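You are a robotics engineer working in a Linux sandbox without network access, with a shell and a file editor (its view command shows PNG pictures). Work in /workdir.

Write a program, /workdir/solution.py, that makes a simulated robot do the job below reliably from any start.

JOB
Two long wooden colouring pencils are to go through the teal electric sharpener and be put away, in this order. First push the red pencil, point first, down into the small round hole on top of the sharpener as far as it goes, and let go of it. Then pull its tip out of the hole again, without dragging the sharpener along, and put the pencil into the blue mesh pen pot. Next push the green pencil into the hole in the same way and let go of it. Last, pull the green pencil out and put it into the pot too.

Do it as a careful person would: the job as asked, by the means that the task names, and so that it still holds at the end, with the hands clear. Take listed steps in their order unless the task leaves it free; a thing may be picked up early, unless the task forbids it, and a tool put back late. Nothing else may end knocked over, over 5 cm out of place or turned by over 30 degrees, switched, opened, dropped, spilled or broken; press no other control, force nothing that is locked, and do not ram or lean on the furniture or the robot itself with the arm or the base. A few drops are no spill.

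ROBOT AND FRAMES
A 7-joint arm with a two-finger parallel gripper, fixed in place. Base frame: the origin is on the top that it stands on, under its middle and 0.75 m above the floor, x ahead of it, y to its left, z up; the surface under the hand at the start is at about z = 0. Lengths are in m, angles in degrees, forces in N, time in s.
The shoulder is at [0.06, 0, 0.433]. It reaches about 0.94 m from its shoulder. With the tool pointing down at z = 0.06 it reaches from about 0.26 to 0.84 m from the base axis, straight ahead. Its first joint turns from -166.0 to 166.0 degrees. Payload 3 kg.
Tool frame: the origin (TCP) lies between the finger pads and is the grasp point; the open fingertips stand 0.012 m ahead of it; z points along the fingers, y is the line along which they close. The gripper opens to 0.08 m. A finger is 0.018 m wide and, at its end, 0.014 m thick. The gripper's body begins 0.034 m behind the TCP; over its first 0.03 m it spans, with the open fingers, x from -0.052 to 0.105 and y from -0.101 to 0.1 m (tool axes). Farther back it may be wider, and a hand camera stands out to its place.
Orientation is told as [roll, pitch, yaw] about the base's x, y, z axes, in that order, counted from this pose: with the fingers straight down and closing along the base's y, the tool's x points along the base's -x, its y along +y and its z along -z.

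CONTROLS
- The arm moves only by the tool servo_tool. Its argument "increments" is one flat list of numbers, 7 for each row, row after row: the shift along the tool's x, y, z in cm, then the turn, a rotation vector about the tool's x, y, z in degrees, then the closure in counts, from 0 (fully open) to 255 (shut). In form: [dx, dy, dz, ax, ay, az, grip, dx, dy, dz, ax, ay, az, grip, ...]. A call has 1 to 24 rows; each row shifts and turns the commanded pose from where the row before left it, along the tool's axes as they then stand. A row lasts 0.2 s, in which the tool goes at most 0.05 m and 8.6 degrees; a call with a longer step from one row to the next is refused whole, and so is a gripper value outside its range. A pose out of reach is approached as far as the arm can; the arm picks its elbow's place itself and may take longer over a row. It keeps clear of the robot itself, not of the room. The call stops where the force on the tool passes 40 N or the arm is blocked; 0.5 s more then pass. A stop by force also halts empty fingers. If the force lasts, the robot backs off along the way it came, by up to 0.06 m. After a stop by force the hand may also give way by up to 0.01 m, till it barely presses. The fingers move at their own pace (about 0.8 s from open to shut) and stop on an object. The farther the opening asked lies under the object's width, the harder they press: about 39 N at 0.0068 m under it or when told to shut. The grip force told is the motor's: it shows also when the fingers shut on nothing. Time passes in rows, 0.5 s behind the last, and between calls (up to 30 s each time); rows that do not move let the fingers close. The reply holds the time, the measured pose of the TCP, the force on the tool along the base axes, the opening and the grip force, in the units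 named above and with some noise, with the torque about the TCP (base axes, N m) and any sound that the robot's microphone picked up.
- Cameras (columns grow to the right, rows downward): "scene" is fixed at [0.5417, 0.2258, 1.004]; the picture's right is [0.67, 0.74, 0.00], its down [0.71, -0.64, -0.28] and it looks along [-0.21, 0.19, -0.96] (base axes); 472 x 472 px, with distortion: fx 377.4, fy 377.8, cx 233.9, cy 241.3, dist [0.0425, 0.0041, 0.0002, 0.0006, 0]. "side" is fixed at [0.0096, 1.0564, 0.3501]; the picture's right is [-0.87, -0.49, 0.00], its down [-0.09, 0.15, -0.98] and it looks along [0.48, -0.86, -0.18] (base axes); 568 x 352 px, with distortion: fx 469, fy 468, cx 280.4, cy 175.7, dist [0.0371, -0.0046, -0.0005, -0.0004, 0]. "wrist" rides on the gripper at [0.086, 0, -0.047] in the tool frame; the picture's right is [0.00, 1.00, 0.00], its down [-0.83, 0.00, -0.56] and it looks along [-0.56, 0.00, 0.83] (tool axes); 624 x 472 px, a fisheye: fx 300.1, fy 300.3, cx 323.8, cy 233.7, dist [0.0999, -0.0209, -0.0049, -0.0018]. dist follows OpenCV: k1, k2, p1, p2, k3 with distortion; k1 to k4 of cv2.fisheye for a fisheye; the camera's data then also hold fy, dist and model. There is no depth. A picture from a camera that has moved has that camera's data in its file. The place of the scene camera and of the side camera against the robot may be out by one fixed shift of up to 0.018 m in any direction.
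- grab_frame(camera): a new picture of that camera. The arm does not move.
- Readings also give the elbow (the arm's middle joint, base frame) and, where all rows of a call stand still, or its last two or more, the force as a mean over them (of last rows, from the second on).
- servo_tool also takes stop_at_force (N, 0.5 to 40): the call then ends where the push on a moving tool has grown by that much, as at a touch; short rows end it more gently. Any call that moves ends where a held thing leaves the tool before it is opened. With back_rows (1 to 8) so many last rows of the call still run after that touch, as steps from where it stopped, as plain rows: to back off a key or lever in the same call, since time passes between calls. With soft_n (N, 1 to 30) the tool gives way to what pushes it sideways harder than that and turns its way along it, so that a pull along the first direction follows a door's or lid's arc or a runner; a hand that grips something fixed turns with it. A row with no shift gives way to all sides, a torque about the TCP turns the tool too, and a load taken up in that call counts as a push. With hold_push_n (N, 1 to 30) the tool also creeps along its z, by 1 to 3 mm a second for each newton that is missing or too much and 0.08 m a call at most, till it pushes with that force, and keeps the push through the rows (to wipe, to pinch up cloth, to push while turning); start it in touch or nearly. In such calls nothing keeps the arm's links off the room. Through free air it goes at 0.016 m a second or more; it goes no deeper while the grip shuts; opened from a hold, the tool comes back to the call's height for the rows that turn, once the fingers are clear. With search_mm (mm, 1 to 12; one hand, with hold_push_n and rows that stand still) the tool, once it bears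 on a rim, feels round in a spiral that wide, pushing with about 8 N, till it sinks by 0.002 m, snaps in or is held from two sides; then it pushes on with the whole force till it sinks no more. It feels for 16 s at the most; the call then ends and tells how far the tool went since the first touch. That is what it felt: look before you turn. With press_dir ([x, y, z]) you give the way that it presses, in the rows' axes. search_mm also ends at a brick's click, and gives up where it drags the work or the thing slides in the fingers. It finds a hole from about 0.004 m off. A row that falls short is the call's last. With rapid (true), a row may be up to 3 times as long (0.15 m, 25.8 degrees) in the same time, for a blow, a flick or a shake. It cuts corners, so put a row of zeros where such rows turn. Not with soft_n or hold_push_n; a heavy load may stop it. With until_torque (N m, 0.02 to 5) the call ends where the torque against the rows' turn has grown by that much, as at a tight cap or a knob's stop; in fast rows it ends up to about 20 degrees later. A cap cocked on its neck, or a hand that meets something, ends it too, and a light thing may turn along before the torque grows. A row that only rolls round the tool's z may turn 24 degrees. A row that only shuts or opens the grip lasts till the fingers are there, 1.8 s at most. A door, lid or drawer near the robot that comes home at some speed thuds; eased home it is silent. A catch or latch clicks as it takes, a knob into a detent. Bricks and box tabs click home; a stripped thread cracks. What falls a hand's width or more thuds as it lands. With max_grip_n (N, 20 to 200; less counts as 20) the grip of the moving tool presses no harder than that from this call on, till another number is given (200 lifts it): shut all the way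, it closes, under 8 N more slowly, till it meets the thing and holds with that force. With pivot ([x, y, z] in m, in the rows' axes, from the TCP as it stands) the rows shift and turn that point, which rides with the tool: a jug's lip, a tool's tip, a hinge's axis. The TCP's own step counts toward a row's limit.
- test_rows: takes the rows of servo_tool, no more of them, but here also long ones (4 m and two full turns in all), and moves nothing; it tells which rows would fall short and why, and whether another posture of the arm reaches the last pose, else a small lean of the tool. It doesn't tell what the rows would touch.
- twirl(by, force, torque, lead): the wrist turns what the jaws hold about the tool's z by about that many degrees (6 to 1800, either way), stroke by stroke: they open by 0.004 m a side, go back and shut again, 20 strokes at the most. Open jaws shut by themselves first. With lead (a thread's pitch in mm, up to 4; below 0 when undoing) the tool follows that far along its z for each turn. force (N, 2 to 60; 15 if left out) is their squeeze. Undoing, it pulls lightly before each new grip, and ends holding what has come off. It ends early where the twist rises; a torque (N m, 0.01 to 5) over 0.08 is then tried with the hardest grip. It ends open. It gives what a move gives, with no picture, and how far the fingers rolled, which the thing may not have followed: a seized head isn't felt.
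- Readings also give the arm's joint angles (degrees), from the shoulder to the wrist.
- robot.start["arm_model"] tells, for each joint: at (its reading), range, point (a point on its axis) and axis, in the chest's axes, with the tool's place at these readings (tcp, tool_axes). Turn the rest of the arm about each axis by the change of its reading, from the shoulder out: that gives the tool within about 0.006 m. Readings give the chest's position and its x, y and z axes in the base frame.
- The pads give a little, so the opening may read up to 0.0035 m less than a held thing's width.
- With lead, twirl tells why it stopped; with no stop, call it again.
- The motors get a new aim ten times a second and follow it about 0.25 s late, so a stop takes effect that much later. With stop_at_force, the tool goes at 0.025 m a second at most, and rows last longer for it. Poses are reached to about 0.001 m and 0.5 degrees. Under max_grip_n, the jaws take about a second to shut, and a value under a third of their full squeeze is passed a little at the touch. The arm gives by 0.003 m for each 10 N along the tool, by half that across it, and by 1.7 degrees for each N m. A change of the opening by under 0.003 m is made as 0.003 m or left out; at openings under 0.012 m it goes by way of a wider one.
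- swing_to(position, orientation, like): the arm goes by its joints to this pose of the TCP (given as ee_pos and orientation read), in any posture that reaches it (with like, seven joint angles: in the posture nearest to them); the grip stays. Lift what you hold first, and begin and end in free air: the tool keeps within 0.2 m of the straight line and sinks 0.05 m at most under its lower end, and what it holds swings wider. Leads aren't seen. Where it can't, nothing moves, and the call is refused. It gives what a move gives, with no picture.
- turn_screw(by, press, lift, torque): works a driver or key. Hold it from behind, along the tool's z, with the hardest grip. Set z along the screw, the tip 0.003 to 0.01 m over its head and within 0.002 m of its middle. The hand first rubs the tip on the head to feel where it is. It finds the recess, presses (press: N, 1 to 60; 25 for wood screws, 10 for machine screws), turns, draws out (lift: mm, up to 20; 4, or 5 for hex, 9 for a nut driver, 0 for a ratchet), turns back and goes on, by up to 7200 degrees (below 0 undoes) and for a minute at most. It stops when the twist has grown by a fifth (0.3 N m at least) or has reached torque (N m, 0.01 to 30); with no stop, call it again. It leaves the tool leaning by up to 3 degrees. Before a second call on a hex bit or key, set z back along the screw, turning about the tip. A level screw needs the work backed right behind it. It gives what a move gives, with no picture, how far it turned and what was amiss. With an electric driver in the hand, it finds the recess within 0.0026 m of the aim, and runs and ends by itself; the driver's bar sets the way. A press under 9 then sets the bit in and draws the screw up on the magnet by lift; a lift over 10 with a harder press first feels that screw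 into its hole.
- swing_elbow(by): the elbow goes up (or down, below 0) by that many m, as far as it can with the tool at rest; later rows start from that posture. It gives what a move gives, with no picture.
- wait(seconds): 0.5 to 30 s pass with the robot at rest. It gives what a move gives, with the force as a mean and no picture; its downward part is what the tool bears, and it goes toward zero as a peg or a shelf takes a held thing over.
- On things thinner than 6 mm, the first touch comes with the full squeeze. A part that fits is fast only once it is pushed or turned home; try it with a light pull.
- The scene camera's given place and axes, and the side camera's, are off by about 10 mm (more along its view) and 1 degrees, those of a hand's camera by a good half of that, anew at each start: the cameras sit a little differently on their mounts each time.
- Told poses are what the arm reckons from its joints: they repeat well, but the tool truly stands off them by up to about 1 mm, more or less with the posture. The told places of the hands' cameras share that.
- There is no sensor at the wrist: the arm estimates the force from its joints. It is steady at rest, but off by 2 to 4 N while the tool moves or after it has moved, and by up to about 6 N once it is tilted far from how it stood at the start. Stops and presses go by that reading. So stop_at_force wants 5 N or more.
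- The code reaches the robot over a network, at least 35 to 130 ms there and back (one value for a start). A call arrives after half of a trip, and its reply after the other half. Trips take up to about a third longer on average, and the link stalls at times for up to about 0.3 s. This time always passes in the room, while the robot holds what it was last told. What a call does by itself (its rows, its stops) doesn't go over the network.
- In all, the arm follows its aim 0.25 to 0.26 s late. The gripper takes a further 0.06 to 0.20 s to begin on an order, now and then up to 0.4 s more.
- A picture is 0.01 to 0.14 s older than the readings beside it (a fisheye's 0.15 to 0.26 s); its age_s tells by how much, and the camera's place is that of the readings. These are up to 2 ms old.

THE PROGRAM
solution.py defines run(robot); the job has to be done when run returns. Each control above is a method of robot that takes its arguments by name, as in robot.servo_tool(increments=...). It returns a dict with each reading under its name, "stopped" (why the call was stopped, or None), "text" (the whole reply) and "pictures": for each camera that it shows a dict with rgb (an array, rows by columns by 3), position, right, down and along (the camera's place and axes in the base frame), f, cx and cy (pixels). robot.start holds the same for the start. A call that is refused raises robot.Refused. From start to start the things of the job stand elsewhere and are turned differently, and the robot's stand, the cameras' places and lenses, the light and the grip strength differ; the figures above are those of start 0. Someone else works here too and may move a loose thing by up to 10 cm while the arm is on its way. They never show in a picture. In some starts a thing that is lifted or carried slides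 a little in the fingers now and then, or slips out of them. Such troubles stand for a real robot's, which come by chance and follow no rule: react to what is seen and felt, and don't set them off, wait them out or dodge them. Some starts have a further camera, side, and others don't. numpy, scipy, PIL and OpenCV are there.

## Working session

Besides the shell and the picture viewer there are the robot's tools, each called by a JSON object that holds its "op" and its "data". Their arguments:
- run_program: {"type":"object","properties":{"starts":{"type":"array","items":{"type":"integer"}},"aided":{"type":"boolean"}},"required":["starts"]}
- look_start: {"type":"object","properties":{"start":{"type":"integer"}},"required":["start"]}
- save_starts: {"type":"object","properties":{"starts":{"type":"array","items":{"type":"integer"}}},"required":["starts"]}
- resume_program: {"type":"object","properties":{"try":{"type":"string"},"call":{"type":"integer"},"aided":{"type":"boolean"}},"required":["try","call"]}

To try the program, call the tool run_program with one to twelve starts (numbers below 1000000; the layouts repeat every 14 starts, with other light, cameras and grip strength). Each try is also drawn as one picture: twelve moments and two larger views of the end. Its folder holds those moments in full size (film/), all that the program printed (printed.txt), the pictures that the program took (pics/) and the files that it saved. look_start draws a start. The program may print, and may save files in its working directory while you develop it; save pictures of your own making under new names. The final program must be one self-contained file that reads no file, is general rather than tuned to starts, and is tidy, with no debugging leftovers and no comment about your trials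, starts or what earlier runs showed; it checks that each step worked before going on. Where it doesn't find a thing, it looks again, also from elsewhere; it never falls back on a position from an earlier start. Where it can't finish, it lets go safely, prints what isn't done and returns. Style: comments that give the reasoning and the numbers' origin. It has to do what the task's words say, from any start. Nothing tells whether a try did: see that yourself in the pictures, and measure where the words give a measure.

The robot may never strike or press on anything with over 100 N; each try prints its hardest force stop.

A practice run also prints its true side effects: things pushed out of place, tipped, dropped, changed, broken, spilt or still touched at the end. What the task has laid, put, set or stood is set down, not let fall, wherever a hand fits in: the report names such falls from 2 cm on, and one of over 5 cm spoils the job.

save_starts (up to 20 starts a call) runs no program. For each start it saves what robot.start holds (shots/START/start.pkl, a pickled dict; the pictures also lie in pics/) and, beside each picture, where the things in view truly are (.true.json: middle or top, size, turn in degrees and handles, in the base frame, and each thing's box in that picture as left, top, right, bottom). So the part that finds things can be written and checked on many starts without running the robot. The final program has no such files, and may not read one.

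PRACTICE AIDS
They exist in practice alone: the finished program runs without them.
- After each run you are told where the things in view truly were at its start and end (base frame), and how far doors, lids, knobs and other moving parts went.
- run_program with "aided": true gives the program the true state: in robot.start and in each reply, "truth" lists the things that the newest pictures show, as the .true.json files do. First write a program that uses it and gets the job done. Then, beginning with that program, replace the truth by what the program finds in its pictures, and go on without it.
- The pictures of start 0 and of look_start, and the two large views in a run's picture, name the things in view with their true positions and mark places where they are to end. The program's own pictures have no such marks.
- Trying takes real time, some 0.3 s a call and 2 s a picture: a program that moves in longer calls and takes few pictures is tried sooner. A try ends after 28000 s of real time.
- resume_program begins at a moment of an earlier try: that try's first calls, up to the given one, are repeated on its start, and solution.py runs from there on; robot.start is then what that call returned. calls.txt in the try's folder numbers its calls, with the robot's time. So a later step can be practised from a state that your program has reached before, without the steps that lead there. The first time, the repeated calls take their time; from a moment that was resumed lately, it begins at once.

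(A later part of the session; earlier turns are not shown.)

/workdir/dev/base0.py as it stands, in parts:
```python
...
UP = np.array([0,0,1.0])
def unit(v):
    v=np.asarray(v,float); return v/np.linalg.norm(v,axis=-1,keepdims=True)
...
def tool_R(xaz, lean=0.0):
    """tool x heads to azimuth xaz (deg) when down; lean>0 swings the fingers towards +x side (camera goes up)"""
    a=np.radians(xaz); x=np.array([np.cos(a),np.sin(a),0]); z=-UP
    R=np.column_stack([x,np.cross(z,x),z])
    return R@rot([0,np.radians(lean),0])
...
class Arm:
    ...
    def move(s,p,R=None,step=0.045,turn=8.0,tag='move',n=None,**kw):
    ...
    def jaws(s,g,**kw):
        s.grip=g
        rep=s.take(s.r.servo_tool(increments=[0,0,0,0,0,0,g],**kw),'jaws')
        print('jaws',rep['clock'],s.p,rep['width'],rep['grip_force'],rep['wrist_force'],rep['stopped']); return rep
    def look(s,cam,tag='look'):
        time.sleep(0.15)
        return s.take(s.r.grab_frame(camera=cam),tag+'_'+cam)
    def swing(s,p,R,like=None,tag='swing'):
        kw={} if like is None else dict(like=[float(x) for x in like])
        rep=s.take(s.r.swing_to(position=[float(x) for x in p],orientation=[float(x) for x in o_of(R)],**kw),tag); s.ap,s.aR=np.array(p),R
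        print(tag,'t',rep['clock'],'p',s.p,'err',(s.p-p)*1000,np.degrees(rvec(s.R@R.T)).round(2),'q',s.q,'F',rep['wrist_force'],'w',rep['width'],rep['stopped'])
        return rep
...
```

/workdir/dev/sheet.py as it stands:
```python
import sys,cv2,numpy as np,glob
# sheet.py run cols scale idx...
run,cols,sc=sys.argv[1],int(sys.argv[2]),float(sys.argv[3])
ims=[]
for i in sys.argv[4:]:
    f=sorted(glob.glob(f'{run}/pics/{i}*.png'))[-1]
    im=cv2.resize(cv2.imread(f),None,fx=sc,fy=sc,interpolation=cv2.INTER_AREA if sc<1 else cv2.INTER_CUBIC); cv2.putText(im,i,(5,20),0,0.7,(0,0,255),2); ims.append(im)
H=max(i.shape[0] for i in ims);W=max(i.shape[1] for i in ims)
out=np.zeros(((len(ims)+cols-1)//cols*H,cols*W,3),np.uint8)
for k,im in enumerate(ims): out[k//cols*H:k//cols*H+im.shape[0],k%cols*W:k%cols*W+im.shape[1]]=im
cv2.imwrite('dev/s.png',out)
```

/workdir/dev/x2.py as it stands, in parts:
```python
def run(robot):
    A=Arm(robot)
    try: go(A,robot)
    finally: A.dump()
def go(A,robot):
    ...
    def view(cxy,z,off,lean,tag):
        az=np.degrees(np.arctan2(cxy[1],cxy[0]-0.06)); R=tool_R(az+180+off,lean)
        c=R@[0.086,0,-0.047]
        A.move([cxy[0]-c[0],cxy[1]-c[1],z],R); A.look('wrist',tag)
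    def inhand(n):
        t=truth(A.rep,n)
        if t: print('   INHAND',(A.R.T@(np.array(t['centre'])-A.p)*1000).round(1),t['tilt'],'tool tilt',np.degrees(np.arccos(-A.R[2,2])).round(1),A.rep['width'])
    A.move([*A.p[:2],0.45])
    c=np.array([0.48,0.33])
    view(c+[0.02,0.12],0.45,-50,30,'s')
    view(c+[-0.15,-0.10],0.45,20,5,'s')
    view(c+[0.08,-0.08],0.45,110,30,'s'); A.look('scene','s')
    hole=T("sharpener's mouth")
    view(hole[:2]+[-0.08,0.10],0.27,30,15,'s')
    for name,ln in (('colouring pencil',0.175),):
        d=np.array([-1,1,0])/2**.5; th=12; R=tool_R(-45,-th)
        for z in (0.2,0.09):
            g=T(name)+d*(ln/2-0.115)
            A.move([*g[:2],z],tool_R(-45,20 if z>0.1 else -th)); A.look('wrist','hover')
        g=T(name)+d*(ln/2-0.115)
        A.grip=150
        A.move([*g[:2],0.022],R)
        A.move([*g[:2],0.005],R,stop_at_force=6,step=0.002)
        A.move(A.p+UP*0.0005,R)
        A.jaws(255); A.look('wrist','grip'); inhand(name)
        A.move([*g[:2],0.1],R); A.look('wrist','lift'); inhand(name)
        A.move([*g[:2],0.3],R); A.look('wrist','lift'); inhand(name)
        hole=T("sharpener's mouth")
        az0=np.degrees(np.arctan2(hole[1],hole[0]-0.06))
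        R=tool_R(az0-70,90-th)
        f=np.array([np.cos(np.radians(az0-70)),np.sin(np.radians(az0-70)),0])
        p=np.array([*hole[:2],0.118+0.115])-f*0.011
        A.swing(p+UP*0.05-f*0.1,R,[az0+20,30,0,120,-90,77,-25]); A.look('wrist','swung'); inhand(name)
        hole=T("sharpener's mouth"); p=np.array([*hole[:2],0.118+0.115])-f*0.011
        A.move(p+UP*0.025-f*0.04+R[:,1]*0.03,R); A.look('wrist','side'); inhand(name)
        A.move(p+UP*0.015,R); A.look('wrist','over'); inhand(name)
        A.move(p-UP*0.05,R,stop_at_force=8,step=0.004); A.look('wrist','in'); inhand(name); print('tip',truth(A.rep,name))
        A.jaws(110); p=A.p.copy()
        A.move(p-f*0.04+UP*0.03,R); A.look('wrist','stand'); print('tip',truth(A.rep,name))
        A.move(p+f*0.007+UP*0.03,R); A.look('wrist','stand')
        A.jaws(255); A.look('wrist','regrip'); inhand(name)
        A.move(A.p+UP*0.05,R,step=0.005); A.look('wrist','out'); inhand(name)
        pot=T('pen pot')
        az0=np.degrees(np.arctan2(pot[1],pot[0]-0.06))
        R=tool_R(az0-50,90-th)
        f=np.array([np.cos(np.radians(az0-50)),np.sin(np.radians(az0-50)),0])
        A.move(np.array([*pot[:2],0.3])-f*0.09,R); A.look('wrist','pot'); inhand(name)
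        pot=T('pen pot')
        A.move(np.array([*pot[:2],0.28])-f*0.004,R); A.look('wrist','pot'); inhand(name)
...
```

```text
truly, at the start (base frame, m): blunt colouring pencil middle [0.569, 0.365, 0.004], turned -135.0 degrees; sharpener's mouth top [0.553, 0.265, 0.08], turned -177.0 degrees; pen pot middle [0.558, 0.547, 0.049], turned 138.0 degrees; colouring pencil middle [0.256, 0.309, 0.004], turned -135.0 degrees; electric pencil sharpener middle [0.554, 0.247, 0.059], turned -177.0 degrees; shavings tray middle [0.552, 0.278, 0.027], turned -177.0 degrees; felt pen middle [0.297, 0.136, 0.006], turned -48.0 degrees; wine felt pen middle [0.306, 0.125, 0.006], turned 42.0 degrees; felt pen middle [0.317, 0.116, 0.006], turned -48.0 degrees; felt pen middle [0.327, 0.107, 0.006], turned -48.0 degrees
truly, at the end (base frame, m): blunt colouring pencil middle [0.569, 0.365, 0.004], turned -135.0 degrees; sharpener's mouth top [0.553, 0.265, 0.08], turned -177.0 degrees; pen pot middle [0.558, 0.547, 0.049], turned 138.0 degrees; colouring pencil middle [0.256, 0.309, 0.004], turned -135.0 degrees; left table drawer middle [0.345, 0.292, -0.095], slid to 0.0 (shut 0.0, open 0.32); felt pen middle [0.297, 0.136, 0.006], turned -48.0 degrees; wine felt pen middle [0.306, 0.125, 0.006], turned 42.0 degrees; felt pen middle [0.317, 0.116, 0.006], turned -48.0 degrees; felt pen middle [0.327, 0.107, 0.006], turned -48.0 degrees; felt pen cap middle [0.254, 0.097, 0.006], turned -48.0 degrees; felt pen middle [0.337, 0.095, 0.006], turned -48.0 degrees; wine felt pen cap middle [0.263, 0.086, 0.006], turned 42.0 degrees; lime felt pen middle [0.346, 0.084, 0.006], turned -49.0 degrees; felt pen cap middle [0.274, 0.078, 0.006], turned -48.0 degrees; felt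 pen cap middle [0.392, 0.107, 0.006], turned -49.0 degrees; felt pen cap middle [0.284, 0.068, 0.006], turned -48.0 degrees
truly, parts that move: left lamp head turns from 0 (shut) to -35 (open) degrees: 0 at the start, 0 to 0 on the way, 0 at the end; left table drawer slides from 0 (shut) to 320 (open) mm: 0 at the start, 0 to 0 on the way, 0 at the end
.06] q [ 36.2  40.2  -0.8  55.9  20.1 106.9  41.7] F [0.4, 2.7, -0.4] w 0.08 0.0 None []
move t 6.2 p [0.3704 0.3004 0.4499] err [ 0.1383 -0.5486 -0.1   ] [0.19 0.12 0.16] q [ 43.7 -18.    0.8 134.2  -1.   68.6 -15.8] F [0.2, 1.0, 0.6] w 0.08 0.1 None []
move t 9.3 p [0.5232 0.2856 0.45  ] err [0.2181 0.5509 0.    ] [-0.06  0.06 -0.02] q [ 41.8  -2.8  -1.7 122.  -34.4  62.  -79.6] F [-2.5, 0.7, 2.1] w 0.08 0.0 None []
move t 12.4 p [0.4952 0.4323 0.2694] err [-0.3343  0.071  -0.6   ] [-0.06 -0.18 -0.12] q [ 47.1  29.2  -0.6  99.9  -6.7  64.6 -21.3] F [-0.8, 0.5, 2.3] w 0.08 0.1 None []
move t 15.1 p [0.275  0.2891 0.1997] err [-0.4454 -0.4546 -0.3   ] [ 0.07 -0.07  0.03] q [ 50.9   1.6   5.7 157.7 -40.6  31.3 -41.5] F [0.6, 1.5, 1.8] w 0.08 0.1 None []
move t 17.0 p [0.2755 0.2899 0.0907] err [0.0546 0.3454 0.7   ] [ 0.14 -0.28  0.24] q [ 17.3  29.3  21.7 157.  -24.5  -3.3 -74.2] F [-0.1, 0.6, 0.7] w 0.08 0.1 None []
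move t 18.5 p [0.2753 0.2894 0.0221] err [-0.1454 -0.1546  0.1   ] [-0.07  0.35  0.26] q [ 28.1  42.9  11.  150.1 -24.2 -11.3 -75.2] F [0.5, 0.9, 1.9] w 0.0332 0.2 None []
move t 20.3 p [0.2753 0.2897 0.0144] err [-0.1454  0.1454  9.4   ] [0.   0.28 0.24] q [ 29.1  44.4  10.2 149.2 -24.  -12.1 -75.3] F [0.2, 1.1, 2.3] w 0.0332 0.0 stopped in row 6: the force on the tool changed by as much as was asked; the commanded pose now lies on the row's line, as far along as the tool got []
move t 21.3 p [0.2758 0.2897 0.0146] err [ 0.5  0.  -0.3] [ 0.21 -0.21 -0.26] q [ 29.8  44.4   9.7 149.4 -23.5 -13.1 -75. ] F [-0.4, 1.1, 1.2] w 0.0332 0.0 None []
jaws 22.5 [0.2758 0.2898 0.0146] 0.0068 33.2 [-0.4, 1.1, 1.3] None
Traceback (most recent call last):
  File "solution.py", line 91, in run
    try: go(A,robot)
         ~~^^^^^^^^^
  File "solution.py", line 119, in go
    A.jaws(255); A.look('wrist','grip'); inhand(name)
                                         ~~~~~~^^^^^^
  File "solution.py", line 101, in inhand
    if t: print('   INHAND',(A.R.T@(np.array(t['centre'])-A.p)*1000).round(1),t['tilt'],'tool tilt',np.degrees(np.arccos(-A.R[2,2])).round(1),A.rep['width'])
                                                                                                                                              ~~~~~^^^^^^^^^
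KeyError: 'width'

start 12: the program crashed; ended at 23 s after 19 calls; force stops 0; side effects: pencil green is still touched; picture: runs/003_start12/film.png
truly, at the start (base frame, m): blunt colouring pencil middle [0.604, 0.329, 0.004], turned -135.0 degrees; sharpener's mouth top [0.578, 0.218, 0.08], turned -161.0 degrees; pen pot middle [0.533, 0.547, 0.049], turned 60.0 degrees; colouring pencil middle [0.292, 0.274, 0.004], turned -135.0 degrees; electric pencil sharpener middle [0.584, 0.201, 0.059], turned -161.0 degrees; left lamp head middle [0.694, -0.116, 0.332], turned to 0.0 degrees (shut 0.0, open -35.0); shavings tray middle [0.574, 0.23, 0.027], turned -161.0 degrees; felt pen cap middle [0.428, 0.071, 0.006], turned -49.0 degrees; felt pen middle [0.352, 0.081, 0.006], turned -48.0 degrees; felt pen middle [0.333, 0.101, 0.006], turned -48.0 degrees; wine felt pen middle [0.341, 0.09, 0.006], turned 42.0 degrees; felt pen middle [0.362, 0.071, 0.006], turned -48.0 degrees; felt pen middle [0.372, 0.059, 0.006], turned -48.0 degrees; lime felt pen middle [0.381, 0.049, 0.006], turned -49.0 degrees; forest felt pen middle [0.4, 0.029, 0.006], turned -49.0 degrees; sky felt pen middle [0.411, 0.021, 0.006], turned -49.0 degrees
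truly, at the end (base frame, m): blunt colouring pencil middle [0.604, 0.329, 0.004], turned -135.0 degrees; sharpener's mouth top [0.578, 0.218, 0.08], turned -161.0 degrees; pen pot middle [0.533, 0.547, 0.049], turned 60.0 degrees; colouring pencil middle [0.292, 0.275, 0.004], turned -135.0 degrees; left table drawer middle [0.38, 0.256, -0.095], slid to 0.0 (shut 0.0, open 0.32); felt pen middle [0.333, 0.101, 0.006], turned -48.0 degrees; wine felt pen middle [0.341, 0.09, 0.006], turned 42.0 degrees; felt pen middle [0.352, 0.081, 0.006], turned -48.0 degrees; felt pen middle [0.362, 0.071, 0.006], turned -48.0 degrees; felt pen cap middle [0.29, 0.062, 0.006], turned -48.0 degrees; felt pen middle [0.372, 0.059, 0.006], turned -48.0 degrees; wine felt pen cap middle [0.299, 0.051, 0.006], turned 42.0 degrees; lime felt pen middle [0.381, 0.049, 0.006], turned -49.0 degrees; felt pen cap middle [0.309, 0.042, 0.006], turned -48.0 degrees; felt pen cap middle [0.428, 0.071, 0.006], turned -49.0 degrees; felt pen cap middle [0.319, 0.033, 0.006], turned -48.0 degrees
truly, parts that move: left lamp head turns from 0 (shut) to -35 (open) degrees: 0 at the start, 0 to 0 on the way, 0 at the end; left table drawer slides from 0 (shut) to 320 (open) mm: 0 at the start, 0 to 0 on the way, 0 at the end
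0.3   9.   56.4  14.6 105.8  44.4] F [0.8, -0.1, -2.4] w 0.0799 0.0 None []
move t 6.1 p [0.3695 0.301  0.4502] err [-0.7617  0.0514  0.2   ] [-0.19 -0.12 -0.01] q [ 31.2 -18.5  12.5 134.2   2.4  68.7 -18.4] F [0.2, -0.5, -1.3] w 0.0799 0.1 None []
move t 9.1 p [0.5233 0.2849 0.4503] err [ 0.3181 -0.1491  0.3   ] [-0.26 -0.03  0.13] q [ 29.8  -2.9  10.1 122.1 -33.9  61.8 -80.1] F [1.7, -2.0, -0.6] w 0.0799 0.0 None []
move t 12.2 p [0.5271 0.3828 0.2701] err [0.2384 0.0347 0.1   ] [-0.22 -0.01 -0.15] q [ 34.7  27.9   7.1 102.1 -10.7  64.4 -18.5] F [0.9, -1.6, -1.3] w 0.0799 0.1 None []
move t 15.1 p [0.3113 0.254  0.2006] err [-0.1454 -0.5546  0.6   ] [0.14 0.   0.23] q [ 35.6   0.5  12.2 159.4 -45.6  28.7 -45.4] F [0.4, -0.7, -0.6] w 0.0799 0.0 None []
move t 16.9 p [0.3116 0.2541 0.0903] err [ 0.1546 -0.4546  0.3   ] [-0.14 -0.    0.32] q [  5.6  29.9  23.5 155.9 -32.5   0.3 -76.1] F [-0.8, 0.3, 0.4] w 0.0799 0.0 None []
move t 18.4 p [0.3118 0.2536 0.0216] err [ 0.3546 -0.9546 -0.4   ] [0.  0.  0.2] q [ 19.9  42.7   9.5 149.1 -33.1  -9.1 -75.4] F [-0.3, -1.1, -0.3] w 0.0333 0.1 None []
move t 20.3 p [0.3123 0.2543 0.0138] err [ 0.8546 -0.2546  8.8   ] [0.  0.  0.2] q [ 20.9  44.3   8.7 148.  -32.9  -9.8 -75.5] F [-0.2, -1.2, 0.4] w 0.0333 0.0 stopped in row 7: the force on the tool changed by as much as was asked; the commanded pose now lies on the row's line, as far along as the tool got []
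move t 21.3 p [0.3122 0.2542 0.0138] err [-0.1 -0.1 -0.5] [-0.  -0.  -0.3] q [ 21.   44.3   8.6 148.1 -32.7 -10.  -75.2] F [0.0, -0.9, 0.0] w 0.0333 0.0 None []
jaws 22.5 [0.3125 0.2542 0.0148] 0.0068 35.9 [-0.4, -0.7, 0.2] None
Traceback (most recent call last):
  File "solution.py", line 91, in run
    try: go(A,robot)
         ~~^^^^^^^^^
  File "solution.py", line 119, in go
    A.jaws(255); A.look('wrist','grip'); inhand(name)
                                         ~~~~~~^^^^^^
  File "solution.py", line 101, in inhand
    if t: print('   INHAND',(A.R.T@(np.array(t['centre'])-A.p)*1000).round(1),t['tilt'],'tool tilt',np.degrees(np.arccos(-A.R[2,2])).round(1),A.rep['width'])
                                                                                                                                              ~~~~~^^^^^^^^^
KeyError: 'width'
```

```bash
cd /workdir; sed -i "s/A.rep\['width'\]/A.last['width']/" dev/x2.py; python3 - <<'E'
s=open('/workdir/dev/x2.py').read()
s=s.replace("    A=Arm(robot)\n","    import sys; sys.stdout=open('out.txt','w',buffering=1)\n    A=Arm(robot)\n")
open('/workdir/dev/x2.py','w').write(s)
s=open('/workdir/dev/base0.py').read()
s=s.replace("increments=[0,0,0,0,0,0,g]","increments=[0,0,0,0,0,0,g]*3")
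open('/workdir/dev/base0.py','w').write(s)
E
cat dev/base0.py dev/x2.py > solution.py
```

```text
(no output)
```

{"op": "run_program", "data": {"starts": [8], "aided": true}}

```text
start 8: the program ran to its end; ended at 67 s after 51 calls; force stops 0; side effects: none; picture: runs/004_start8/film.png
truly, at the start (base frame, m): blunt colouring pencil middle [0.604, 0.4, 0.004], turned -135.0 degrees; sharpener's mouth top [0.77, 0.094, 0.08], turned -67.0 degrees; pen pot middle [0.495, 0.562, 0.049], turned -140.0 degrees; colouring pencil middle [0.292, 0.345, 0.004], turned -135.0 degrees; felt pen middle [0.333, 0.171, 0.006], turned -48.0 degrees; wine felt pen middle [0.341, 0.16, 0.006], turned 42.0 degrees; felt pen middle [0.352, 0.151, 0.006], turned -48.0 degrees; felt pen middle [0.362, 0.142, 0.006], turned -48.0 degrees; felt pen cap middle [0.29, 0.133, 0.006], turned -48.0 degrees; wine felt pen cap middle [0.299, 0.122, 0.006], turned 42.0 degrees; felt pen middle [0.372, 0.13, 0.006], turned -48.0 degrees; felt pen cap middle [0.309, 0.113, 0.006], turned -48.0 degrees; lime felt pen middle [0.381, 0.12, 0.006], turned -49.0 degrees; felt pen cap middle [0.319, 0.104, 0.006], turned -48.0 degrees; felt pen cap middle [0.427, 0.142, 0.006], turned -49.0 degrees; felt pen cap middle [0.329, 0.092, 0.006], turned -48.0 degrees
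truly, at the end (base frame, m): blunt colouring pencil middle [0.604, 0.4, 0.004], turned -135.0 degrees; sharpener's mouth top [0.77, 0.094, 0.08], turned -67.0 degrees; pen pot middle [0.495, 0.562, 0.049], turned -140.0 degrees; colouring pencil middle [0.772, 0.086, 0.168], turned -121.0 degrees; ruler middle [0.795, 0.456, 0.002], turned -47.0 degrees; left table drawer middle [0.38, 0.327, -0.095], slid to 0.0 (shut 0.0, open 0.32); pencil middle [0.69, 0.239, 0.004], turned -41.0 degrees
truly, parts that move: left lamp head turns from 0 (shut) to -35 (open) degrees: 0 at the start, 0 to 0 on the way, 0 at the end; left lamp switch turns from -12 (shut) to 12 (open) degrees: 12 at the start, 12 to 12 on the way, 12 at the end; left table drawer slides from 0 (shut) to 320 (open) mm: 0 at the start, 0 to 0 on the way, 0 at the end
```

```bash
cd /workdir; ls runs; grep -E "INHAND|tip|name|stopped" runs/004_start8/out.txt | sed -E "s/'size': \[[^]]*\], //; s/stopped in row.*/STOP/" | cut -c1-200
```

```text
002_start0
003_start1
003_start10
003_start11
003_start12
003_start2
003_start3
003_start4
003_start5
003_start6
003_start7
003_start8
003_start9
004_start8
move t 22.4 p [0.3123 0.3252 0.0148] err [ 0.8546 -0.3546  9.8   ] [-0.  0. -0.] q [ 26.6  45.2  15.3 142.3 -13.3  -5.  -84.1] F [0.2, -1.7, 1.5] w 0.033 0.0 STOP
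   INHAND [-25.5   0.3  16.5] 90 tool tilt 12.0 0.0069
   INHAND [-25.9   0.3  16.3] 90 tool tilt 12.0 0.0069
   INHAND [-26.7   0.   15.1] 90 tool tilt 12.0 0.0069
   INHAND [-26.4   0.4  17.6] 179 tool tilt 78.1 0.0059
   INHAND [-25.8   0.1  17.6] 179 tool tilt 77.9 0.0059
   INHAND [-25.9   0.4  17.7] 179 tool tilt 77.9 0.0059
move t 40.7 p [0.7655 0.104  0.1975] err [ 0.5863  0.2466 14.5   ] [ 0.15 -0.07 -0.05] q [ 34.1  56.3 -14.5  84.9 -75.2  70.5 -42.1] F [1.8, 0.1, 2.3] w 0.0059 28.1 STOP
   INHAND [-26.5  -0.2  17.3] 179 tool tilt 77.9 0.0059
tip {'name': 'colouring pencil', 'centre': [0.771, 0.094, 0.168], 'yaw': -121.0, 'tilt': 179, 'foot_top_z': [0.081, 0.256]}
tip {'name': 'colouring pencil', 'centre': [0.772, 0.086, 0.168], 'yaw': -121.0, 'tilt': 172, 'foot_top_z': [0.08, 0.255]}
   INHAND [-55.1   0.9  23.4] 172 tool tilt 78.2 0.0
   INHAND [-104.     0.5   33.4] 172 tool tilt 78.2 0.0
   INHAND [-57.7 484.9 369.9] 172 tool tilt 78.0 0.0
   INHAND [-56.  484.3 282.7] 172 tool tilt 78.0 0.0
   INHAND [161.6 485.4 167.1] 172 tool tilt 56.2 0.0
{'name': 'colouring pencil', 'centre': [0.772, 0.086, 0.168], 'yaw': -121.0, 'tilt': 172, 'foot_top_z': [0.08, 0.255]}
```

```bash
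cd /workdir; ls runs/004_start8/pics/*wrist.png | xargs -n1 basename | tr '\n' ' '; python3 - <<'E'
import pickle
L=pickle.load(open('runs/004_start8/log.pkl','rb'))
print([t for t,r in L if 'wrist' in r.get('pictures',{})])
print([k for k in L[3][1]])
E
```

```text
000_wrist.png 003_wrist.png 006_wrist.png 008_wrist.png 011_wrist.png 014_wrist.png 016_wrist.png 022_wrist.png 024_wrist.png 027_wrist.png 029_wrist.png 032_wrist.png 034_wrist.png 037_wrist.png 040_wrist.png 042_wrist.png 045_wrist.png 047_wrist.png 050_wrist.png 053_wrist.png 057_wrist.png 061_wrist.png ['start', 's_wrist', 's_wrist', 's_wrist', 's_wrist', 'hover_wrist', 'hover_wrist', 'grip_wrist', 'lift_wrist', 'lift_wrist', 'swung_wrist', 'side_wrist', 'over_wrist', 'in_wrist', 'stand_wrist', 'stand_wrist', 'regrip_wrist', 'out_wrist', 'pot_wrist', 'pot_wrist', 'potin_wrist', 'end_wrist']
['stopped', 'text', 'taken', 'truth', 'pictures']
```

```bash
cd /workdir; python3 dev/sheet.py runs/004_start8 4 0.75 003 006 008 011 014 016 022 029 032 034 040 042
```

```text
(no output)
```

View /workdir/dev/s.png

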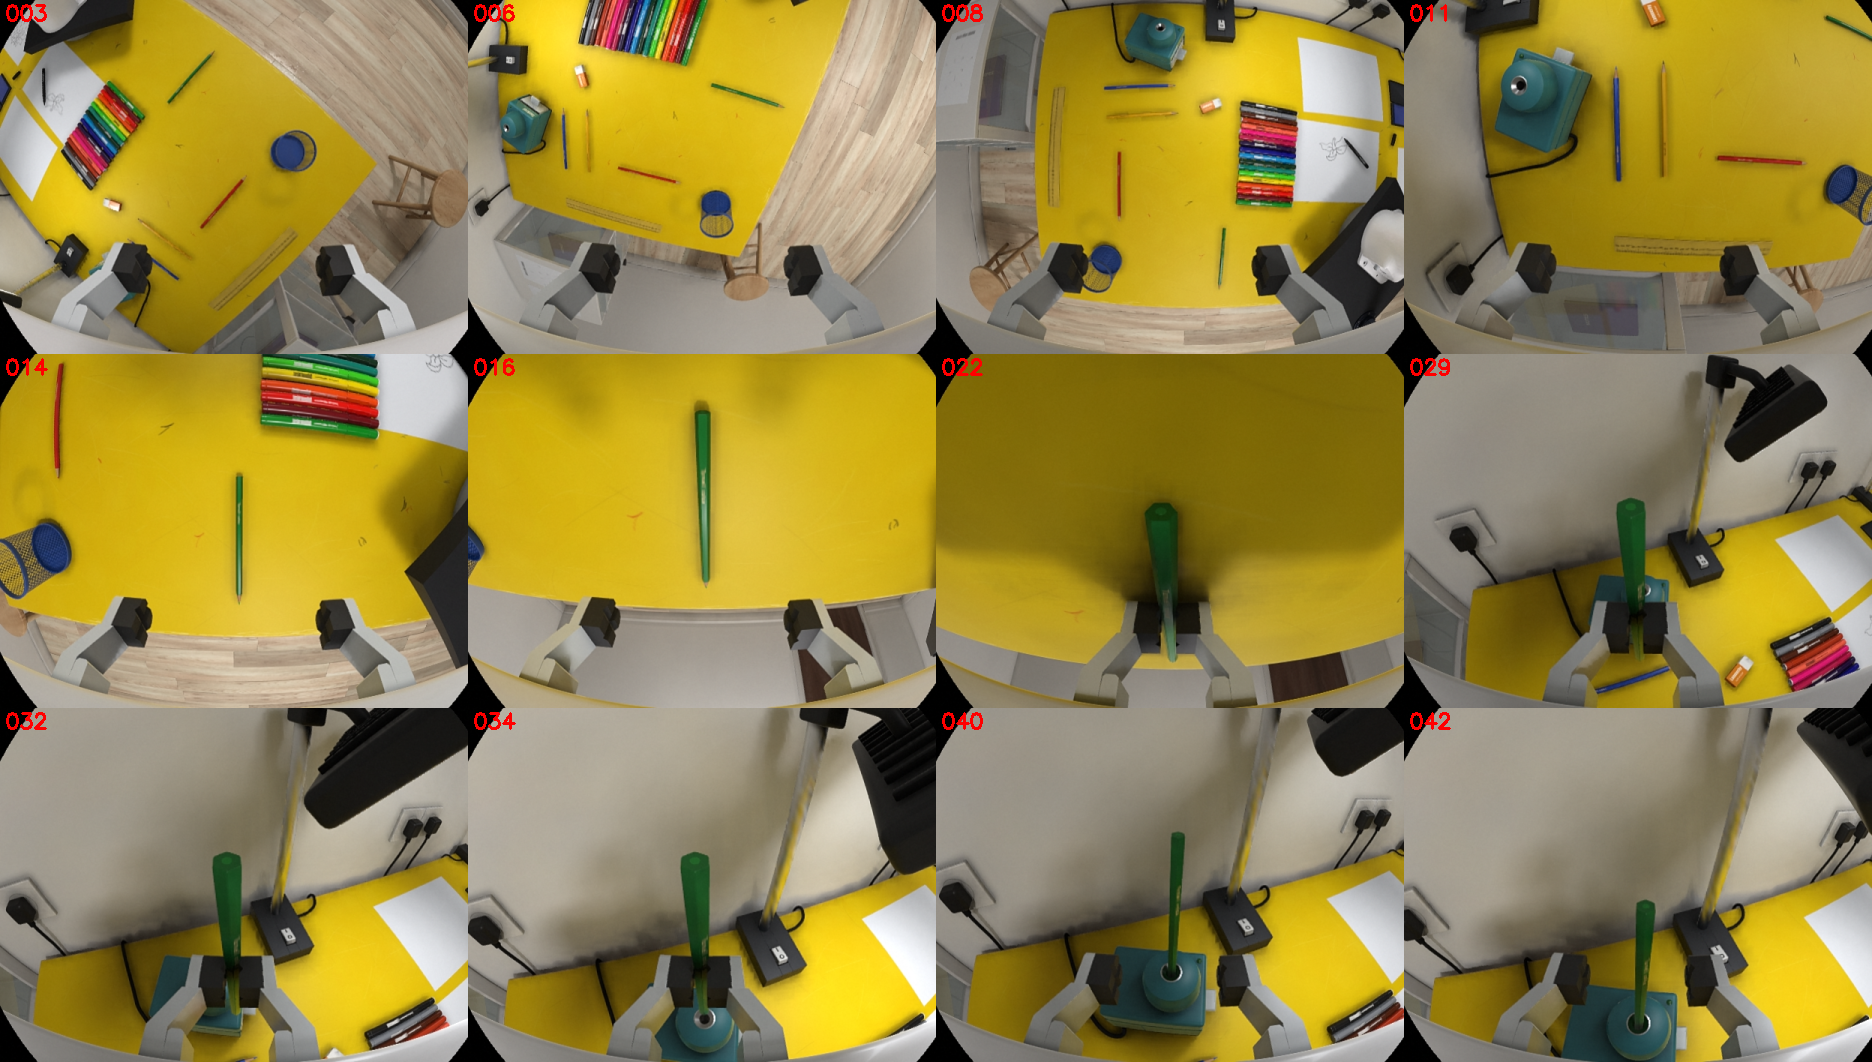

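```bash
cd /workdir; python3 - <<'E'
s=open('dev/x2.py').read()
s=s.replace("""    view(hole[:2]+[-0.08,0.10],0.27,30,15,'s')
""","""    az0=np.degrees(np.arctan2(hole[1],hole[0]-0.06))
    for h in (-105,-40):
        R=tool_R(az0+h,65); f=np.array([np.cos(np.radians(az0+h)),np.sin(np.radians(az0+h)),0])
        A.swing(np.array([*hole[:2],0.45])-f*0.2,R,[az0+25,10,0,120,-70,80,-40]); A.move(A.ap); A.look('wrist','lamp')
""")
s=s.replace("""        A.move(p+f*0.007+UP*0.03,R); A.look('wrist','stand')
""","""        A.move(p-f*0.04+UP*0.03+R[:,1]*0.03,R); A.look('wrist','stand')
        c=T(name); hole=T("sharpener's mouth"); th_=np.array([*hole[:2],0.108]); d=unit(c-th_); g=c+d*(0.145-0.0875)
        q=np.array([*hole[:2],g[2]])+f*((g-th_)@f-0.003)
        A.move(q-f*0.03,R); A.move(q,R); A.look('wrist','stand')
""").replace("A.jaws(110)","A.jaws(60)")
s=s.replace("A.move([*g[:2],0.3],R); A.look('wrist','lift'); inhand(name)","A.move([*g[:2],0.3],R)")
open('dev/x2.py','w').write(s)
E
cat dev/base0.py dev/x2.py > solution.py
cat > dev/ih.sh <<'E'
for d in "$@"; do echo "== $d"; grep -E "INHAND|tip|name|Error" $d/out.txt | sed -E "s/'size': \[[^]]*\], //; s/'name': '[a-z ]*', //; s/ +INHAND//; s/tool tilt//; s/'yaw[^,]*,//;s/'centre': //;s/'foot_top_z': //; s/ +/ /g" | tr '\n' '|'; echo; done
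E
```

```text
(no output)
```

{"op": "run_program", "data": {"starts": [1,2,3,4,5,7,10,13,22], "aided": true}}

```text
start 1: the program ran to its end; ended at 65 s after 57 calls; force stops 0; side effects: none; picture: runs/005_start1/film.png
truly, at the start (base frame, m): blunt colouring pencil middle [0.604, 0.329, 0.004], turned -135.0 degrees; sharpener's mouth top [0.495, 0.14, 0.08], turned -87.0 degrees; pen pot middle [0.518, 0.547, 0.049], turned 9.0 degrees; colouring pencil middle [0.292, 0.274, 0.004], turned -135.0 degrees; left lamp head middle [0.694, -0.116, 0.332], turned to 0.0 degrees (shut 0.0, open -35.0); electric pencil sharpener middle [0.513, 0.141, 0.059], turned -87.0 degrees; shavings tray middle [0.482, 0.139, 0.027], turned -87.0 degrees; felt pen cap middle [0.428, 0.071, 0.006], turned -49.0 degrees; magenta felt pen cap middle [0.487, 0.012, 0.006], turned -50.0 degrees; sky felt pen middle [0.411, 0.021, 0.006], turned -49.0 degrees; forest felt pen middle [0.4, 0.029, 0.006], turned -49.0 degrees; lime felt pen middle [0.381, 0.049, 0.006], turned -49.0 degrees; navy felt pen middle [0.42, 0.011, 0.006], turned 41.0 degrees; felt pen middle [0.372, 0.059, 0.006], turned -48.0 degrees; felt pen middle [0.432, 0.0, 0.006], turned -49.0 degrees; felt pen middle [0.362, 0.071, 0.006], turned -48.0 degrees
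truly, at the end (base frame, m): blunt colouring pencil middle [0.604, 0.329, 0.004], turned -135.0 degrees; sharpener's mouth top [0.495, 0.14, 0.08], turned -87.0 degrees; pen pot middle [0.518, 0.547, 0.049], turned 9.0 degrees; colouring pencil middle [0.533, 0.547, 0.075], turned -64.0 degrees; ruler middle [0.795, 0.386, 0.002], turned -47.0 degrees; electric pencil sharpener middle [0.513, 0.141, 0.059], turned -87.0 degrees
truly, parts that move: left lamp head turns from 0 (shut) to -35 (open) degrees: 0 at the start, 0 to 0 on the way, 0 at the end; left table drawer slides from 0 (shut) to 320 (open) mm: 0 at the start, 0 to 0 on the way, 0 at the end

start 2: the program ran to its end; ended at 66 s after 57 calls; force stops 0; side effects: none; picture: runs/005_start2/film.png
truly, at the start (base frame, m): blunt colouring pencil middle [0.604, 0.4, 0.004], turned -135.0 degrees; sharpener's mouth top [0.539, 0.198, 0.08], turned 58.0 degrees; pen pot middle [0.638, 0.607, 0.049], turned -89.0 degrees; colouring pencil middle [0.292, 0.345, 0.004], turned -135.0 degrees; left lamp head middle [0.694, -0.045, 0.332], turned to 0.0 degrees (shut 0.0, open -35.0); electric pencil sharpener middle [0.524, 0.207, 0.059], turned 58.0 degrees; shavings tray middle [0.55, 0.191, 0.027], turned 58.0 degrees; felt pen cap middle [0.427, 0.142, 0.006], turned -49.0 degrees; magenta felt pen cap middle [0.487, 0.082, 0.006], turned -50.0 degrees; sky felt pen middle [0.411, 0.092, 0.006], turned -49.0 degrees; navy felt pen middle [0.42, 0.082, 0.006], turned 41.0 degrees; forest felt pen middle [0.4, 0.1, 0.006], turned -49.0 degrees; felt pen middle [0.432, 0.071, 0.006], turned -49.0 degrees; raspberry felt pen middle [0.442, 0.062, 0.006], turned -50.0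 degrees; lime felt pen middle [0.381, 0.12, 0.006], turned -49.0 degrees; felt pen middle [0.372, 0.13, 0.006], turned -48.0 degrees
truly, at the end (base frame, m): blunt colouring pencil middle [0.604, 0.4, 0.004], turned -135.0 degrees; sharpener's mouth top [0.539, 0.198, 0.08], turned 58.0 degrees; pen pot middle [0.637, 0.607, 0.049], turned -89.0 degrees; colouring pencil middle [0.653, 0.608, 0.075], turned -68.0 degrees; ruler middle [0.795, 0.456, 0.002], turned -47.0 degrees; pencil middle [0.69, 0.239, 0.004], turned -41.0 degrees
truly, parts that move: left lamp head turns from 0 (shut) to -35 (open) degrees: 0 at the start, 0 to 0 on the way, 0 at the end

start 3: the program ran to its end; ended at 68 s after 57 calls; force stops 0; side effects: none; picture: runs/005_start3/film.png
truly, at the start (base frame, m): blunt colouring pencil middle [0.604, 0.4, 0.004], turned -135.0 degrees; sharpener's mouth top [0.549, 0.251, 0.08], turned 126.0 degrees; pen pot middle [0.641, 0.609, 0.049], turned -174.0 degrees; colouring pencil middle [0.292, 0.345, 0.004], turned -135.0 degrees; felt pen middle [0.333, 0.171, 0.006], turned -48.0 degrees; wine felt pen middle [0.341, 0.16, 0.006], turned 42.0 degrees; felt pen middle [0.352, 0.151, 0.006], turned -48.0 degrees; felt pen cap middle [0.29, 0.133, 0.006], turned -48.0 degrees; felt pen middle [0.362, 0.142, 0.006], turned -48.0 degrees; wine felt pen cap middle [0.299, 0.122, 0.006], turned 42.0 degrees; felt pen cap middle [0.309, 0.113, 0.006], turned -48.0 degrees; felt pen middle [0.372, 0.13, 0.006], turned -48.0 degrees; electric pencil sharpener middle [0.535, 0.24, 0.059], turned 126.0 degrees; felt pen cap middle [0.319, 0.104, 0.006], turned -48.0 degrees; lime felt pen middle [0.381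, 0.12, 0.006], turned -49.0 degrees; felt pen cap middle [0.427, 0.142, 0.006], turned -49.0 degrees
truly, at the end (base frame, m): blunt colouring pencil middle [0.604, 0.4, 0.004], turned -135.0 degrees; sharpener's mouth top [0.549, 0.251, 0.08], turned 126.0 degrees; pen pot middle [0.641, 0.609, 0.049], turned -174.0 degrees; colouring pencil middle [0.656, 0.608, 0.076], turned -67.0 degrees; ruler middle [0.795, 0.456, 0.002], turned -47.0 degrees; shavings tray middle [0.56, 0.259, 0.027], turned 126.0 degrees; electric pencil sharpener middle [0.535, 0.24, 0.059], turned 126.0 degrees; pencil middle [0.69, 0.239, 0.004], turned -41.0 degrees
truly, parts that move: left lamp head turns from 0 (shut) to -35 (open) degrees: 0 at the start, 0 to 0 on the way, 0 at the end; left table drawer slides from 0 (shut) to 320 (open) mm: 0 at the start, 0 to 0 on the way, 0 at the end

start 4: the program ran to its end; ended at 65 s after 57 calls; force stops 1, the hardest at 40 N; side effects: none; picture: runs/005_start4/film.png
truly, at the start (base frame, m): blunt colouring pencil middle [0.604, 0.4, 0.004], turned -135.0 degrees; sharpener's mouth top [0.516, 0.229, 0.08], turned -87.0 degrees; pen pot middle [0.491, 0.395, 0.049], turned 76.0 degrees; colouring pencil middle [0.292, 0.345, 0.004], turned -135.0 degrees; left lamp head middle [0.694, -0.045, 0.332], turned to 0.0 degrees (shut 0.0, open -35.0); electric pencil sharpener middle [0.534, 0.23, 0.059], turned -87.0 degrees; shavings tray middle [0.503, 0.228, 0.027], turned -87.0 degrees; eraser middle [0.594, 0.106, 0.006], turned -110.0 degrees; magenta felt pen cap middle [0.487, 0.082, 0.006], turned -50.0 degrees; felt pen cap middle [0.428, 0.142, 0.006], turned -49.0 degrees; rust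 felt pen cap middle [0.504, 0.061, 0.006], turned -50.0 degrees; navy felt pen middle [0.42, 0.081, 0.006], turned 41.0 degrees; felt pen middle [0.432, 0.071, 0.006], turned -49.0 degrees; raspberry felt pen middle [0.442, 0.062, 0.006], turned -50.0 degrees; sky felt pen middle [0.411, 0.092, 0.006], turned -49.0 degrees; forest felt pen middle [0.4, 0.1, 0.006], turned -49.0 degrees
truly, at the end (base frame, m): blunt colouring pencil middle [0.604, 0.4, 0.004], turned -135.0 degrees; sharpener's mouth top [0.516, 0.229, 0.08], turned -87.0 degrees; pen pot middle [0.489, 0.395, 0.049], turned 76.0 degrees; colouring pencil middle [0.504, 0.394, 0.075], turned -74.0 degrees; electric pencil sharpener middle [0.534, 0.23, 0.059], turned -87.0 degrees; shavings tray middle [0.503, 0.228, 0.027], turned -87.0 degrees; felt pen cap middle [0.428, 0.142, 0.006], turned -49.0 degrees; felt pen middle [0.333, 0.171, 0.006], turned -48.0 degrees; wine felt pen middle [0.341, 0.16, 0.006], turned 42.0 degrees; pencil middle [0.69, 0.239, 0.004], turned -41.0 degrees; felt pen middle [0.352, 0.151, 0.006], turned -48.0 degrees; left table drawer middle [0.38, 0.327, -0.095], slid to 0.0 (shut 0.0, open 0.32); felt pen middle [0.362, 0.142, 0.006], turned -48.0 degrees; felt pen middle [0.372, 0.13, 0.006], turned -48.0 degrees; lime felt pen middle [0.381, 0.12, 0.006], turned -49.0 degrees; forest felt pen middle [0.4, 0.1, 0.006], turned -49.0 degrees
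truly, parts that move: left lamp head turns from 0 (shut) to -35 (open) degrees: 0 at the start, 0 to 0 on the way, 0 at the end; left table drawer slides from 0 (shut) to 320 (open) mm: 0 at the start, 0 to 0 on the way, 0 at the end

start 5: the program ran to its end; ended at 71 s after 57 calls; force stops 0; side effects: none; picture: runs/005_start5/film.png
truly, at the start (base frame, m): blunt colouring pencil middle [0.604, 0.329, 0.004], turned -135.0 degrees; sharpener's mouth top [0.575, 0.174, 0.08], turned -9.0 degrees; pen pot middle [0.486, 0.533, 0.049], turned 61.0 degrees; colouring pencil middle [0.292, 0.274, 0.004], turned -135.0 degrees
truly, at the end (base frame, m): blunt colouring pencil middle [0.604, 0.329, 0.004], turned -135.0 degrees; sharpener's mouth top [0.575, 0.174, 0.08], turned -9.0 degrees; pen pot middle [0.484, 0.533, 0.049], turned 61.0 degrees; colouring pencil middle [0.499, 0.531, 0.075], turned -113.0 degrees; electric pencil sharpener middle [0.577, 0.192, 0.059], turned -9.0 degrees; ruler middle [0.795, 0.386, 0.002], turned -47.0 degrees; shavings tray middle [0.573, 0.161, 0.027], turned -9.0 degrees; left table drawer middle [0.38, 0.256, -0.095], slid to 0.0 (shut 0.0, open 0.32)
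truly, parts that move: left table drawer slides from 0 (shut) to 320 (open) mm: 0 at the start, 0 to 0 on the way, 0 at the end; left lamp head turns from 0 (shut) to -35 (open) degrees: 0 at the start, 0 to 0 on the way, 0 at the end

start 7: the program crashed; ended at 10 s after 9 calls; force stops 0; side effects: none; picture: runs/005_start7/film.png
truly, at the start (base frame, m): blunt colouring pencil middle [0.604, 0.4, 0.004], turned -135.0 degrees; sharpener's mouth top [0.581, 0.293, 0.08], turned 168.0 degrees; pen pot middle [0.571, 0.595, 0.049], turned -45.0 degrees; colouring pencil middle [0.292, 0.345, 0.004], turned -135.0 degrees; felt pen middle [0.333, 0.171, 0.006], turned -48.0 degrees; wine felt pen middle [0.341, 0.16, 0.006], turned 42.0 degrees; felt pen middle [0.352, 0.151, 0.006], turned -48.0 degrees; felt pen middle [0.362, 0.142, 0.006], turned -48.0 degrees; electric pencil sharpener middle [0.577, 0.276, 0.059], turned 168.0 degrees; felt pen cap middle [0.29, 0.133, 0.006], turned -48.0 degrees; felt pen middle [0.372, 0.13, 0.006], turned -48.0 degrees; wine felt pen cap middle [0.299, 0.122, 0.006], turned 42.0 degrees; felt pen cap middle [0.309, 0.113, 0.006], turned -48.0 degrees; lime felt pen middle [0.381, 0.12, 0.006], turned -49.0 degrees; felt pen cap middle [0.427, 0.142, 0.006], turned -49.0 degrees; felt pen cap middle [0.319, 0.104, 0.006], turned -48.0 degrees
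truly, at the end (base frame, m): blunt colouring pencil middle [0.604, 0.4, 0.004], turned -135.0 degrees; sharpener's mouth top [0.581, 0.293, 0.08], turned 168.0 degrees; pen pot middle [0.571, 0.595, 0.049], turned -45.0 degrees; colouring pencil middle [0.292, 0.345, 0.004], turned -135.0 degrees; left lamp head middle [0.694, -0.045, 0.332], turned to 0.0 degrees (shut 0.0, open -35.0); electric pencil sharpener middle [0.577, 0.276, 0.059], turned 168.0 degrees; shavings tray middle [0.583, 0.306, 0.027], turned 168.0 degrees
truly, parts that move: left lamp head turns from 0 (shut) to -35 (open) degrees: 0 at the start, 0 to 0 on the way, 0 at the end
Traceback (most recent call last):
  File "solution.py", line 92, in run
    try: go(A,robot)
         ~~^^^^^^^^^
  File "solution.py", line 112, in go
    A.swing(np.array([*hole[:2],0.45])-f*0.2,R,[az0+25,10,0,120,-70,80,-40]); A.move(A.ap); A.look('wrist','lamp')
    ~~~~~~~^^^^^^^^^^^^^^^^^^^^^^^^^^^^^^^^^^^^^^^^^^^^^^^^^^^^^^^^^^^^^^^^^
  File "solution.py", line 81, in swing
    rep=s.take(s.r.swing_to(position=[float(x) for x in p],orientation=[float(x) for x in o_of(R)],**kw),tag); s.ap,s.aR=np.array(p),R
               ~~~~~~~~~~~~^^^^^^^^^^^^^^^^^^^^^^^^^^^^^^^^^^^^^^^^^^^^^^^^^^^^^^^^^^^^^^^^^^^^^^^^^^^^^
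Refused: it found no way there; nothing moved

start 10: the program crashed; ended at 11 s after 9 calls; force stops 0; side effects: none; picture: runs/005_start10/film.png
truly, at the start (base frame, m): blunt colouring pencil middle [0.604, 0.4, 0.004], turned -135.0 degrees; sharpener's mouth top [0.597, 0.278, 0.08], turned 40.0 degrees; pen pot middle [0.795, 0.339, 0.049], turned -139.0 degrees; colouring pencil middle [0.292, 0.345, 0.004], turned -135.0 degrees; felt pen middle [0.333, 0.171, 0.006], turned -48.0 degrees
truly, at the end (base frame, m): blunt colouring pencil middle [0.604, 0.4, 0.004], turned -135.0 degrees; sharpener's mouth top [0.597, 0.278, 0.08], turned 40.0 degrees; pen pot middle [0.795, 0.339, 0.049], turned -139.0 degrees; colouring pencil middle [0.292, 0.345, 0.004], turned -135.0 degrees; left lamp head middle [0.694, -0.045, 0.332], turned to 0.0 degrees (shut 0.0, open -35.0); electric pencil sharpener middle [0.586, 0.292, 0.059], turned 40.0 degrees; shavings tray middle [0.606, 0.268, 0.027], turned 40.0 degrees
truly, parts that move: left lamp head turns from 0 (shut) to -35 (open) degrees: 0 at the start, 0 to 0 on the way, 0 at the end
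Traceback (most recent call last):
  File "solution.py", line 92, in run
    try: go(A,robot)
         ~~^^^^^^^^^
  File "solution.py", line 112, in go
    A.swing(np.array([*hole[:2],0.45])-f*0.2,R,[az0+25,10,0,120,-70,80,-40]); A.move(A.ap); A.look('wrist','lamp')
    ~~~~~~~^^^^^^^^^^^^^^^^^^^^^^^^^^^^^^^^^^^^^^^^^^^^^^^^^^^^^^^^^^^^^^^^^
  File "solution.py", line 81, in swing
    rep=s.take(s.r.swing_to(position=[float(x) for x in p],orientation=[float(x) for x in o_of(R)],**kw),tag); s.ap,s.aR=np.array(p),R
               ~~~~~~~~~~~~^^^^^^^^^^^^^^^^^^^^^^^^^^^^^^^^^^^^^^^^^^^^^^^^^^^^^^^^^^^^^^^^^^^^^^^^^^^^^
Refused: it found no way there; nothing moved

start 13: the program ran to its end; ended at 70 s after 57 calls; force stops 0; side effects: none; picture: runs/005_start13/film.png
truly, at the start (base frame, m): blunt colouring pencil middle [0.604, 0.4, 0.004], turned -135.0 degrees; sharpener's mouth top [0.561, 0.254, 0.08], turned -1.0 degrees; pen pot middle [0.492, 0.6, 0.049], turned -59.0 degrees; colouring pencil middle [0.292, 0.345, 0.004], turned -135.0 degrees
truly, at the end (base frame, m): blunt colouring pencil middle [0.604, 0.4, 0.004], turned -135.0 degrees; sharpener's mouth top [0.561, 0.254, 0.08], turned -1.0 degrees; pen pot middle [0.487, 0.6, 0.049], turned -59.0 degrees; colouring pencil middle [0.502, 0.6, 0.075], turned -70.0 degrees; electric pencil sharpener middle [0.561, 0.272, 0.059], turned -1.0 degrees; electric pencil sharpener cord middle [0.708, 0.387, 0.011]; ruler middle [0.795, 0.456, 0.002], turned -47.0 degrees; shavings tray middle [0.561, 0.241, 0.027], turned -1.0 degrees; left table drawer middle [0.38, 0.327, -0.095], slid to 0.0 (shut 0.0, open 0.32)
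truly, parts that move: left lamp head turns from 0 (shut) to -35 (open) degrees: 0 at the start, 0 to 0 on the way, 0 at the end; left table drawer slides from 0 (shut) to 320 (open) mm: 0 at the start, 0 to 0 on the way, 0 at the end

start 22: the program crashed; ended at 11 s after 9 calls; force stops 0; side effects: none; picture: runs/005_start22/film.png
truly, at the start (base frame, m): blunt colouring pencil middle [0.604, 0.4, 0.004], turned -135.0 degrees; sharpener's mouth top [0.77, 0.094, 0.08], turned -67.0 degrees; pen pot middle [0.495, 0.562, 0.049], turned -140.0 degrees; colouring pencil middle [0.292, 0.345, 0.004], turned -135.0 degrees; left lamp head middle [0.694, -0.045, 0.332], turned to 0.0 degrees (shut 0.0, open -35.0); felt pen middle [0.497, 0.003, 0.006], turned -51.0 degrees; felt pen middle [0.489, 0.013, 0.006], turned -50.0 degrees; felt pen middle [0.478, 0.022, 0.006], turned -50.0 degrees; felt pen cap middle [0.452, -0.034, 0.006], turned -51.0 degrees; rust felt pen middle [0.459, 0.024, 0.006], turned -50.0 degrees; rust felt pen cap middle [0.504, 0.061, 0.006], turned -50.0 degrees; felt pen cap middle [0.444, -0.023, 0.006], turned -50.0 degrees; salmon felt pen middle [0.458, 0.04, 0.006], turned -50.0 degrees; felt pen cap middle [0.433, -0.015, 0.006], turned -50.0 degrees; magenta felt pen middle [0.443, 0.045, 0.006], turned -50.0 degrees; magenta felt pen cap middle [0.487, 0.082, 0.006], turned -50.0 degrees
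truly, at the end (base frame, m): blunt colouring pencil middle [0.604, 0.4, 0.004], turned -135.0 degrees; sharpener's mouth top [0.77, 0.094, 0.08], turned -67.0 degrees; pen pot middle [0.495, 0.562, 0.049], turned -140.0 degrees; colouring pencil middle [0.292, 0.345, 0.004], turned -135.0 degrees; left lamp head middle [0.694, -0.045, 0.332], turned to 0.0 degrees (shut 0.0, open -35.0)
truly, parts that move: left lamp head turns from 0 (shut) to -35 (open) degrees: 0 at the start, 0 to 0 on the way, 0 at the end
Traceback (most recent call last):
  File "solution.py", line 92, in run
    try: go(A,robot)
         ~~^^^^^^^^^
  File "solution.py", line 112, in go
    A.swing(np.array([*hole[:2],0.45])-f*0.2,R,[az0+25,10,0,120,-70,80,-40]); A.move(A.ap); A.look('wrist','lamp')
    ~~~~~~~^^^^^^^^^^^^^^^^^^^^^^^^^^^^^^^^^^^^^^^^^^^^^^^^^^^^^^^^^^^^^^^^^
  File "solution.py", line 81, in swing
    rep=s.take(s.r.swing_to(position=[float(x) for x in p],orientation=[float(x) for x in o_of(R)],**kw),tag); s.ap,s.aR=np.array(p),R
               ~~~~~~~~~~~~^^^^^^^^^^^^^^^^^^^^^^^^^^^^^^^^^^^^^^^^^^^^^^^^^^^^^^^^^^^^^^^^^^^^^^^^^^^^^
Refused: it found no way there; nothing moved
```

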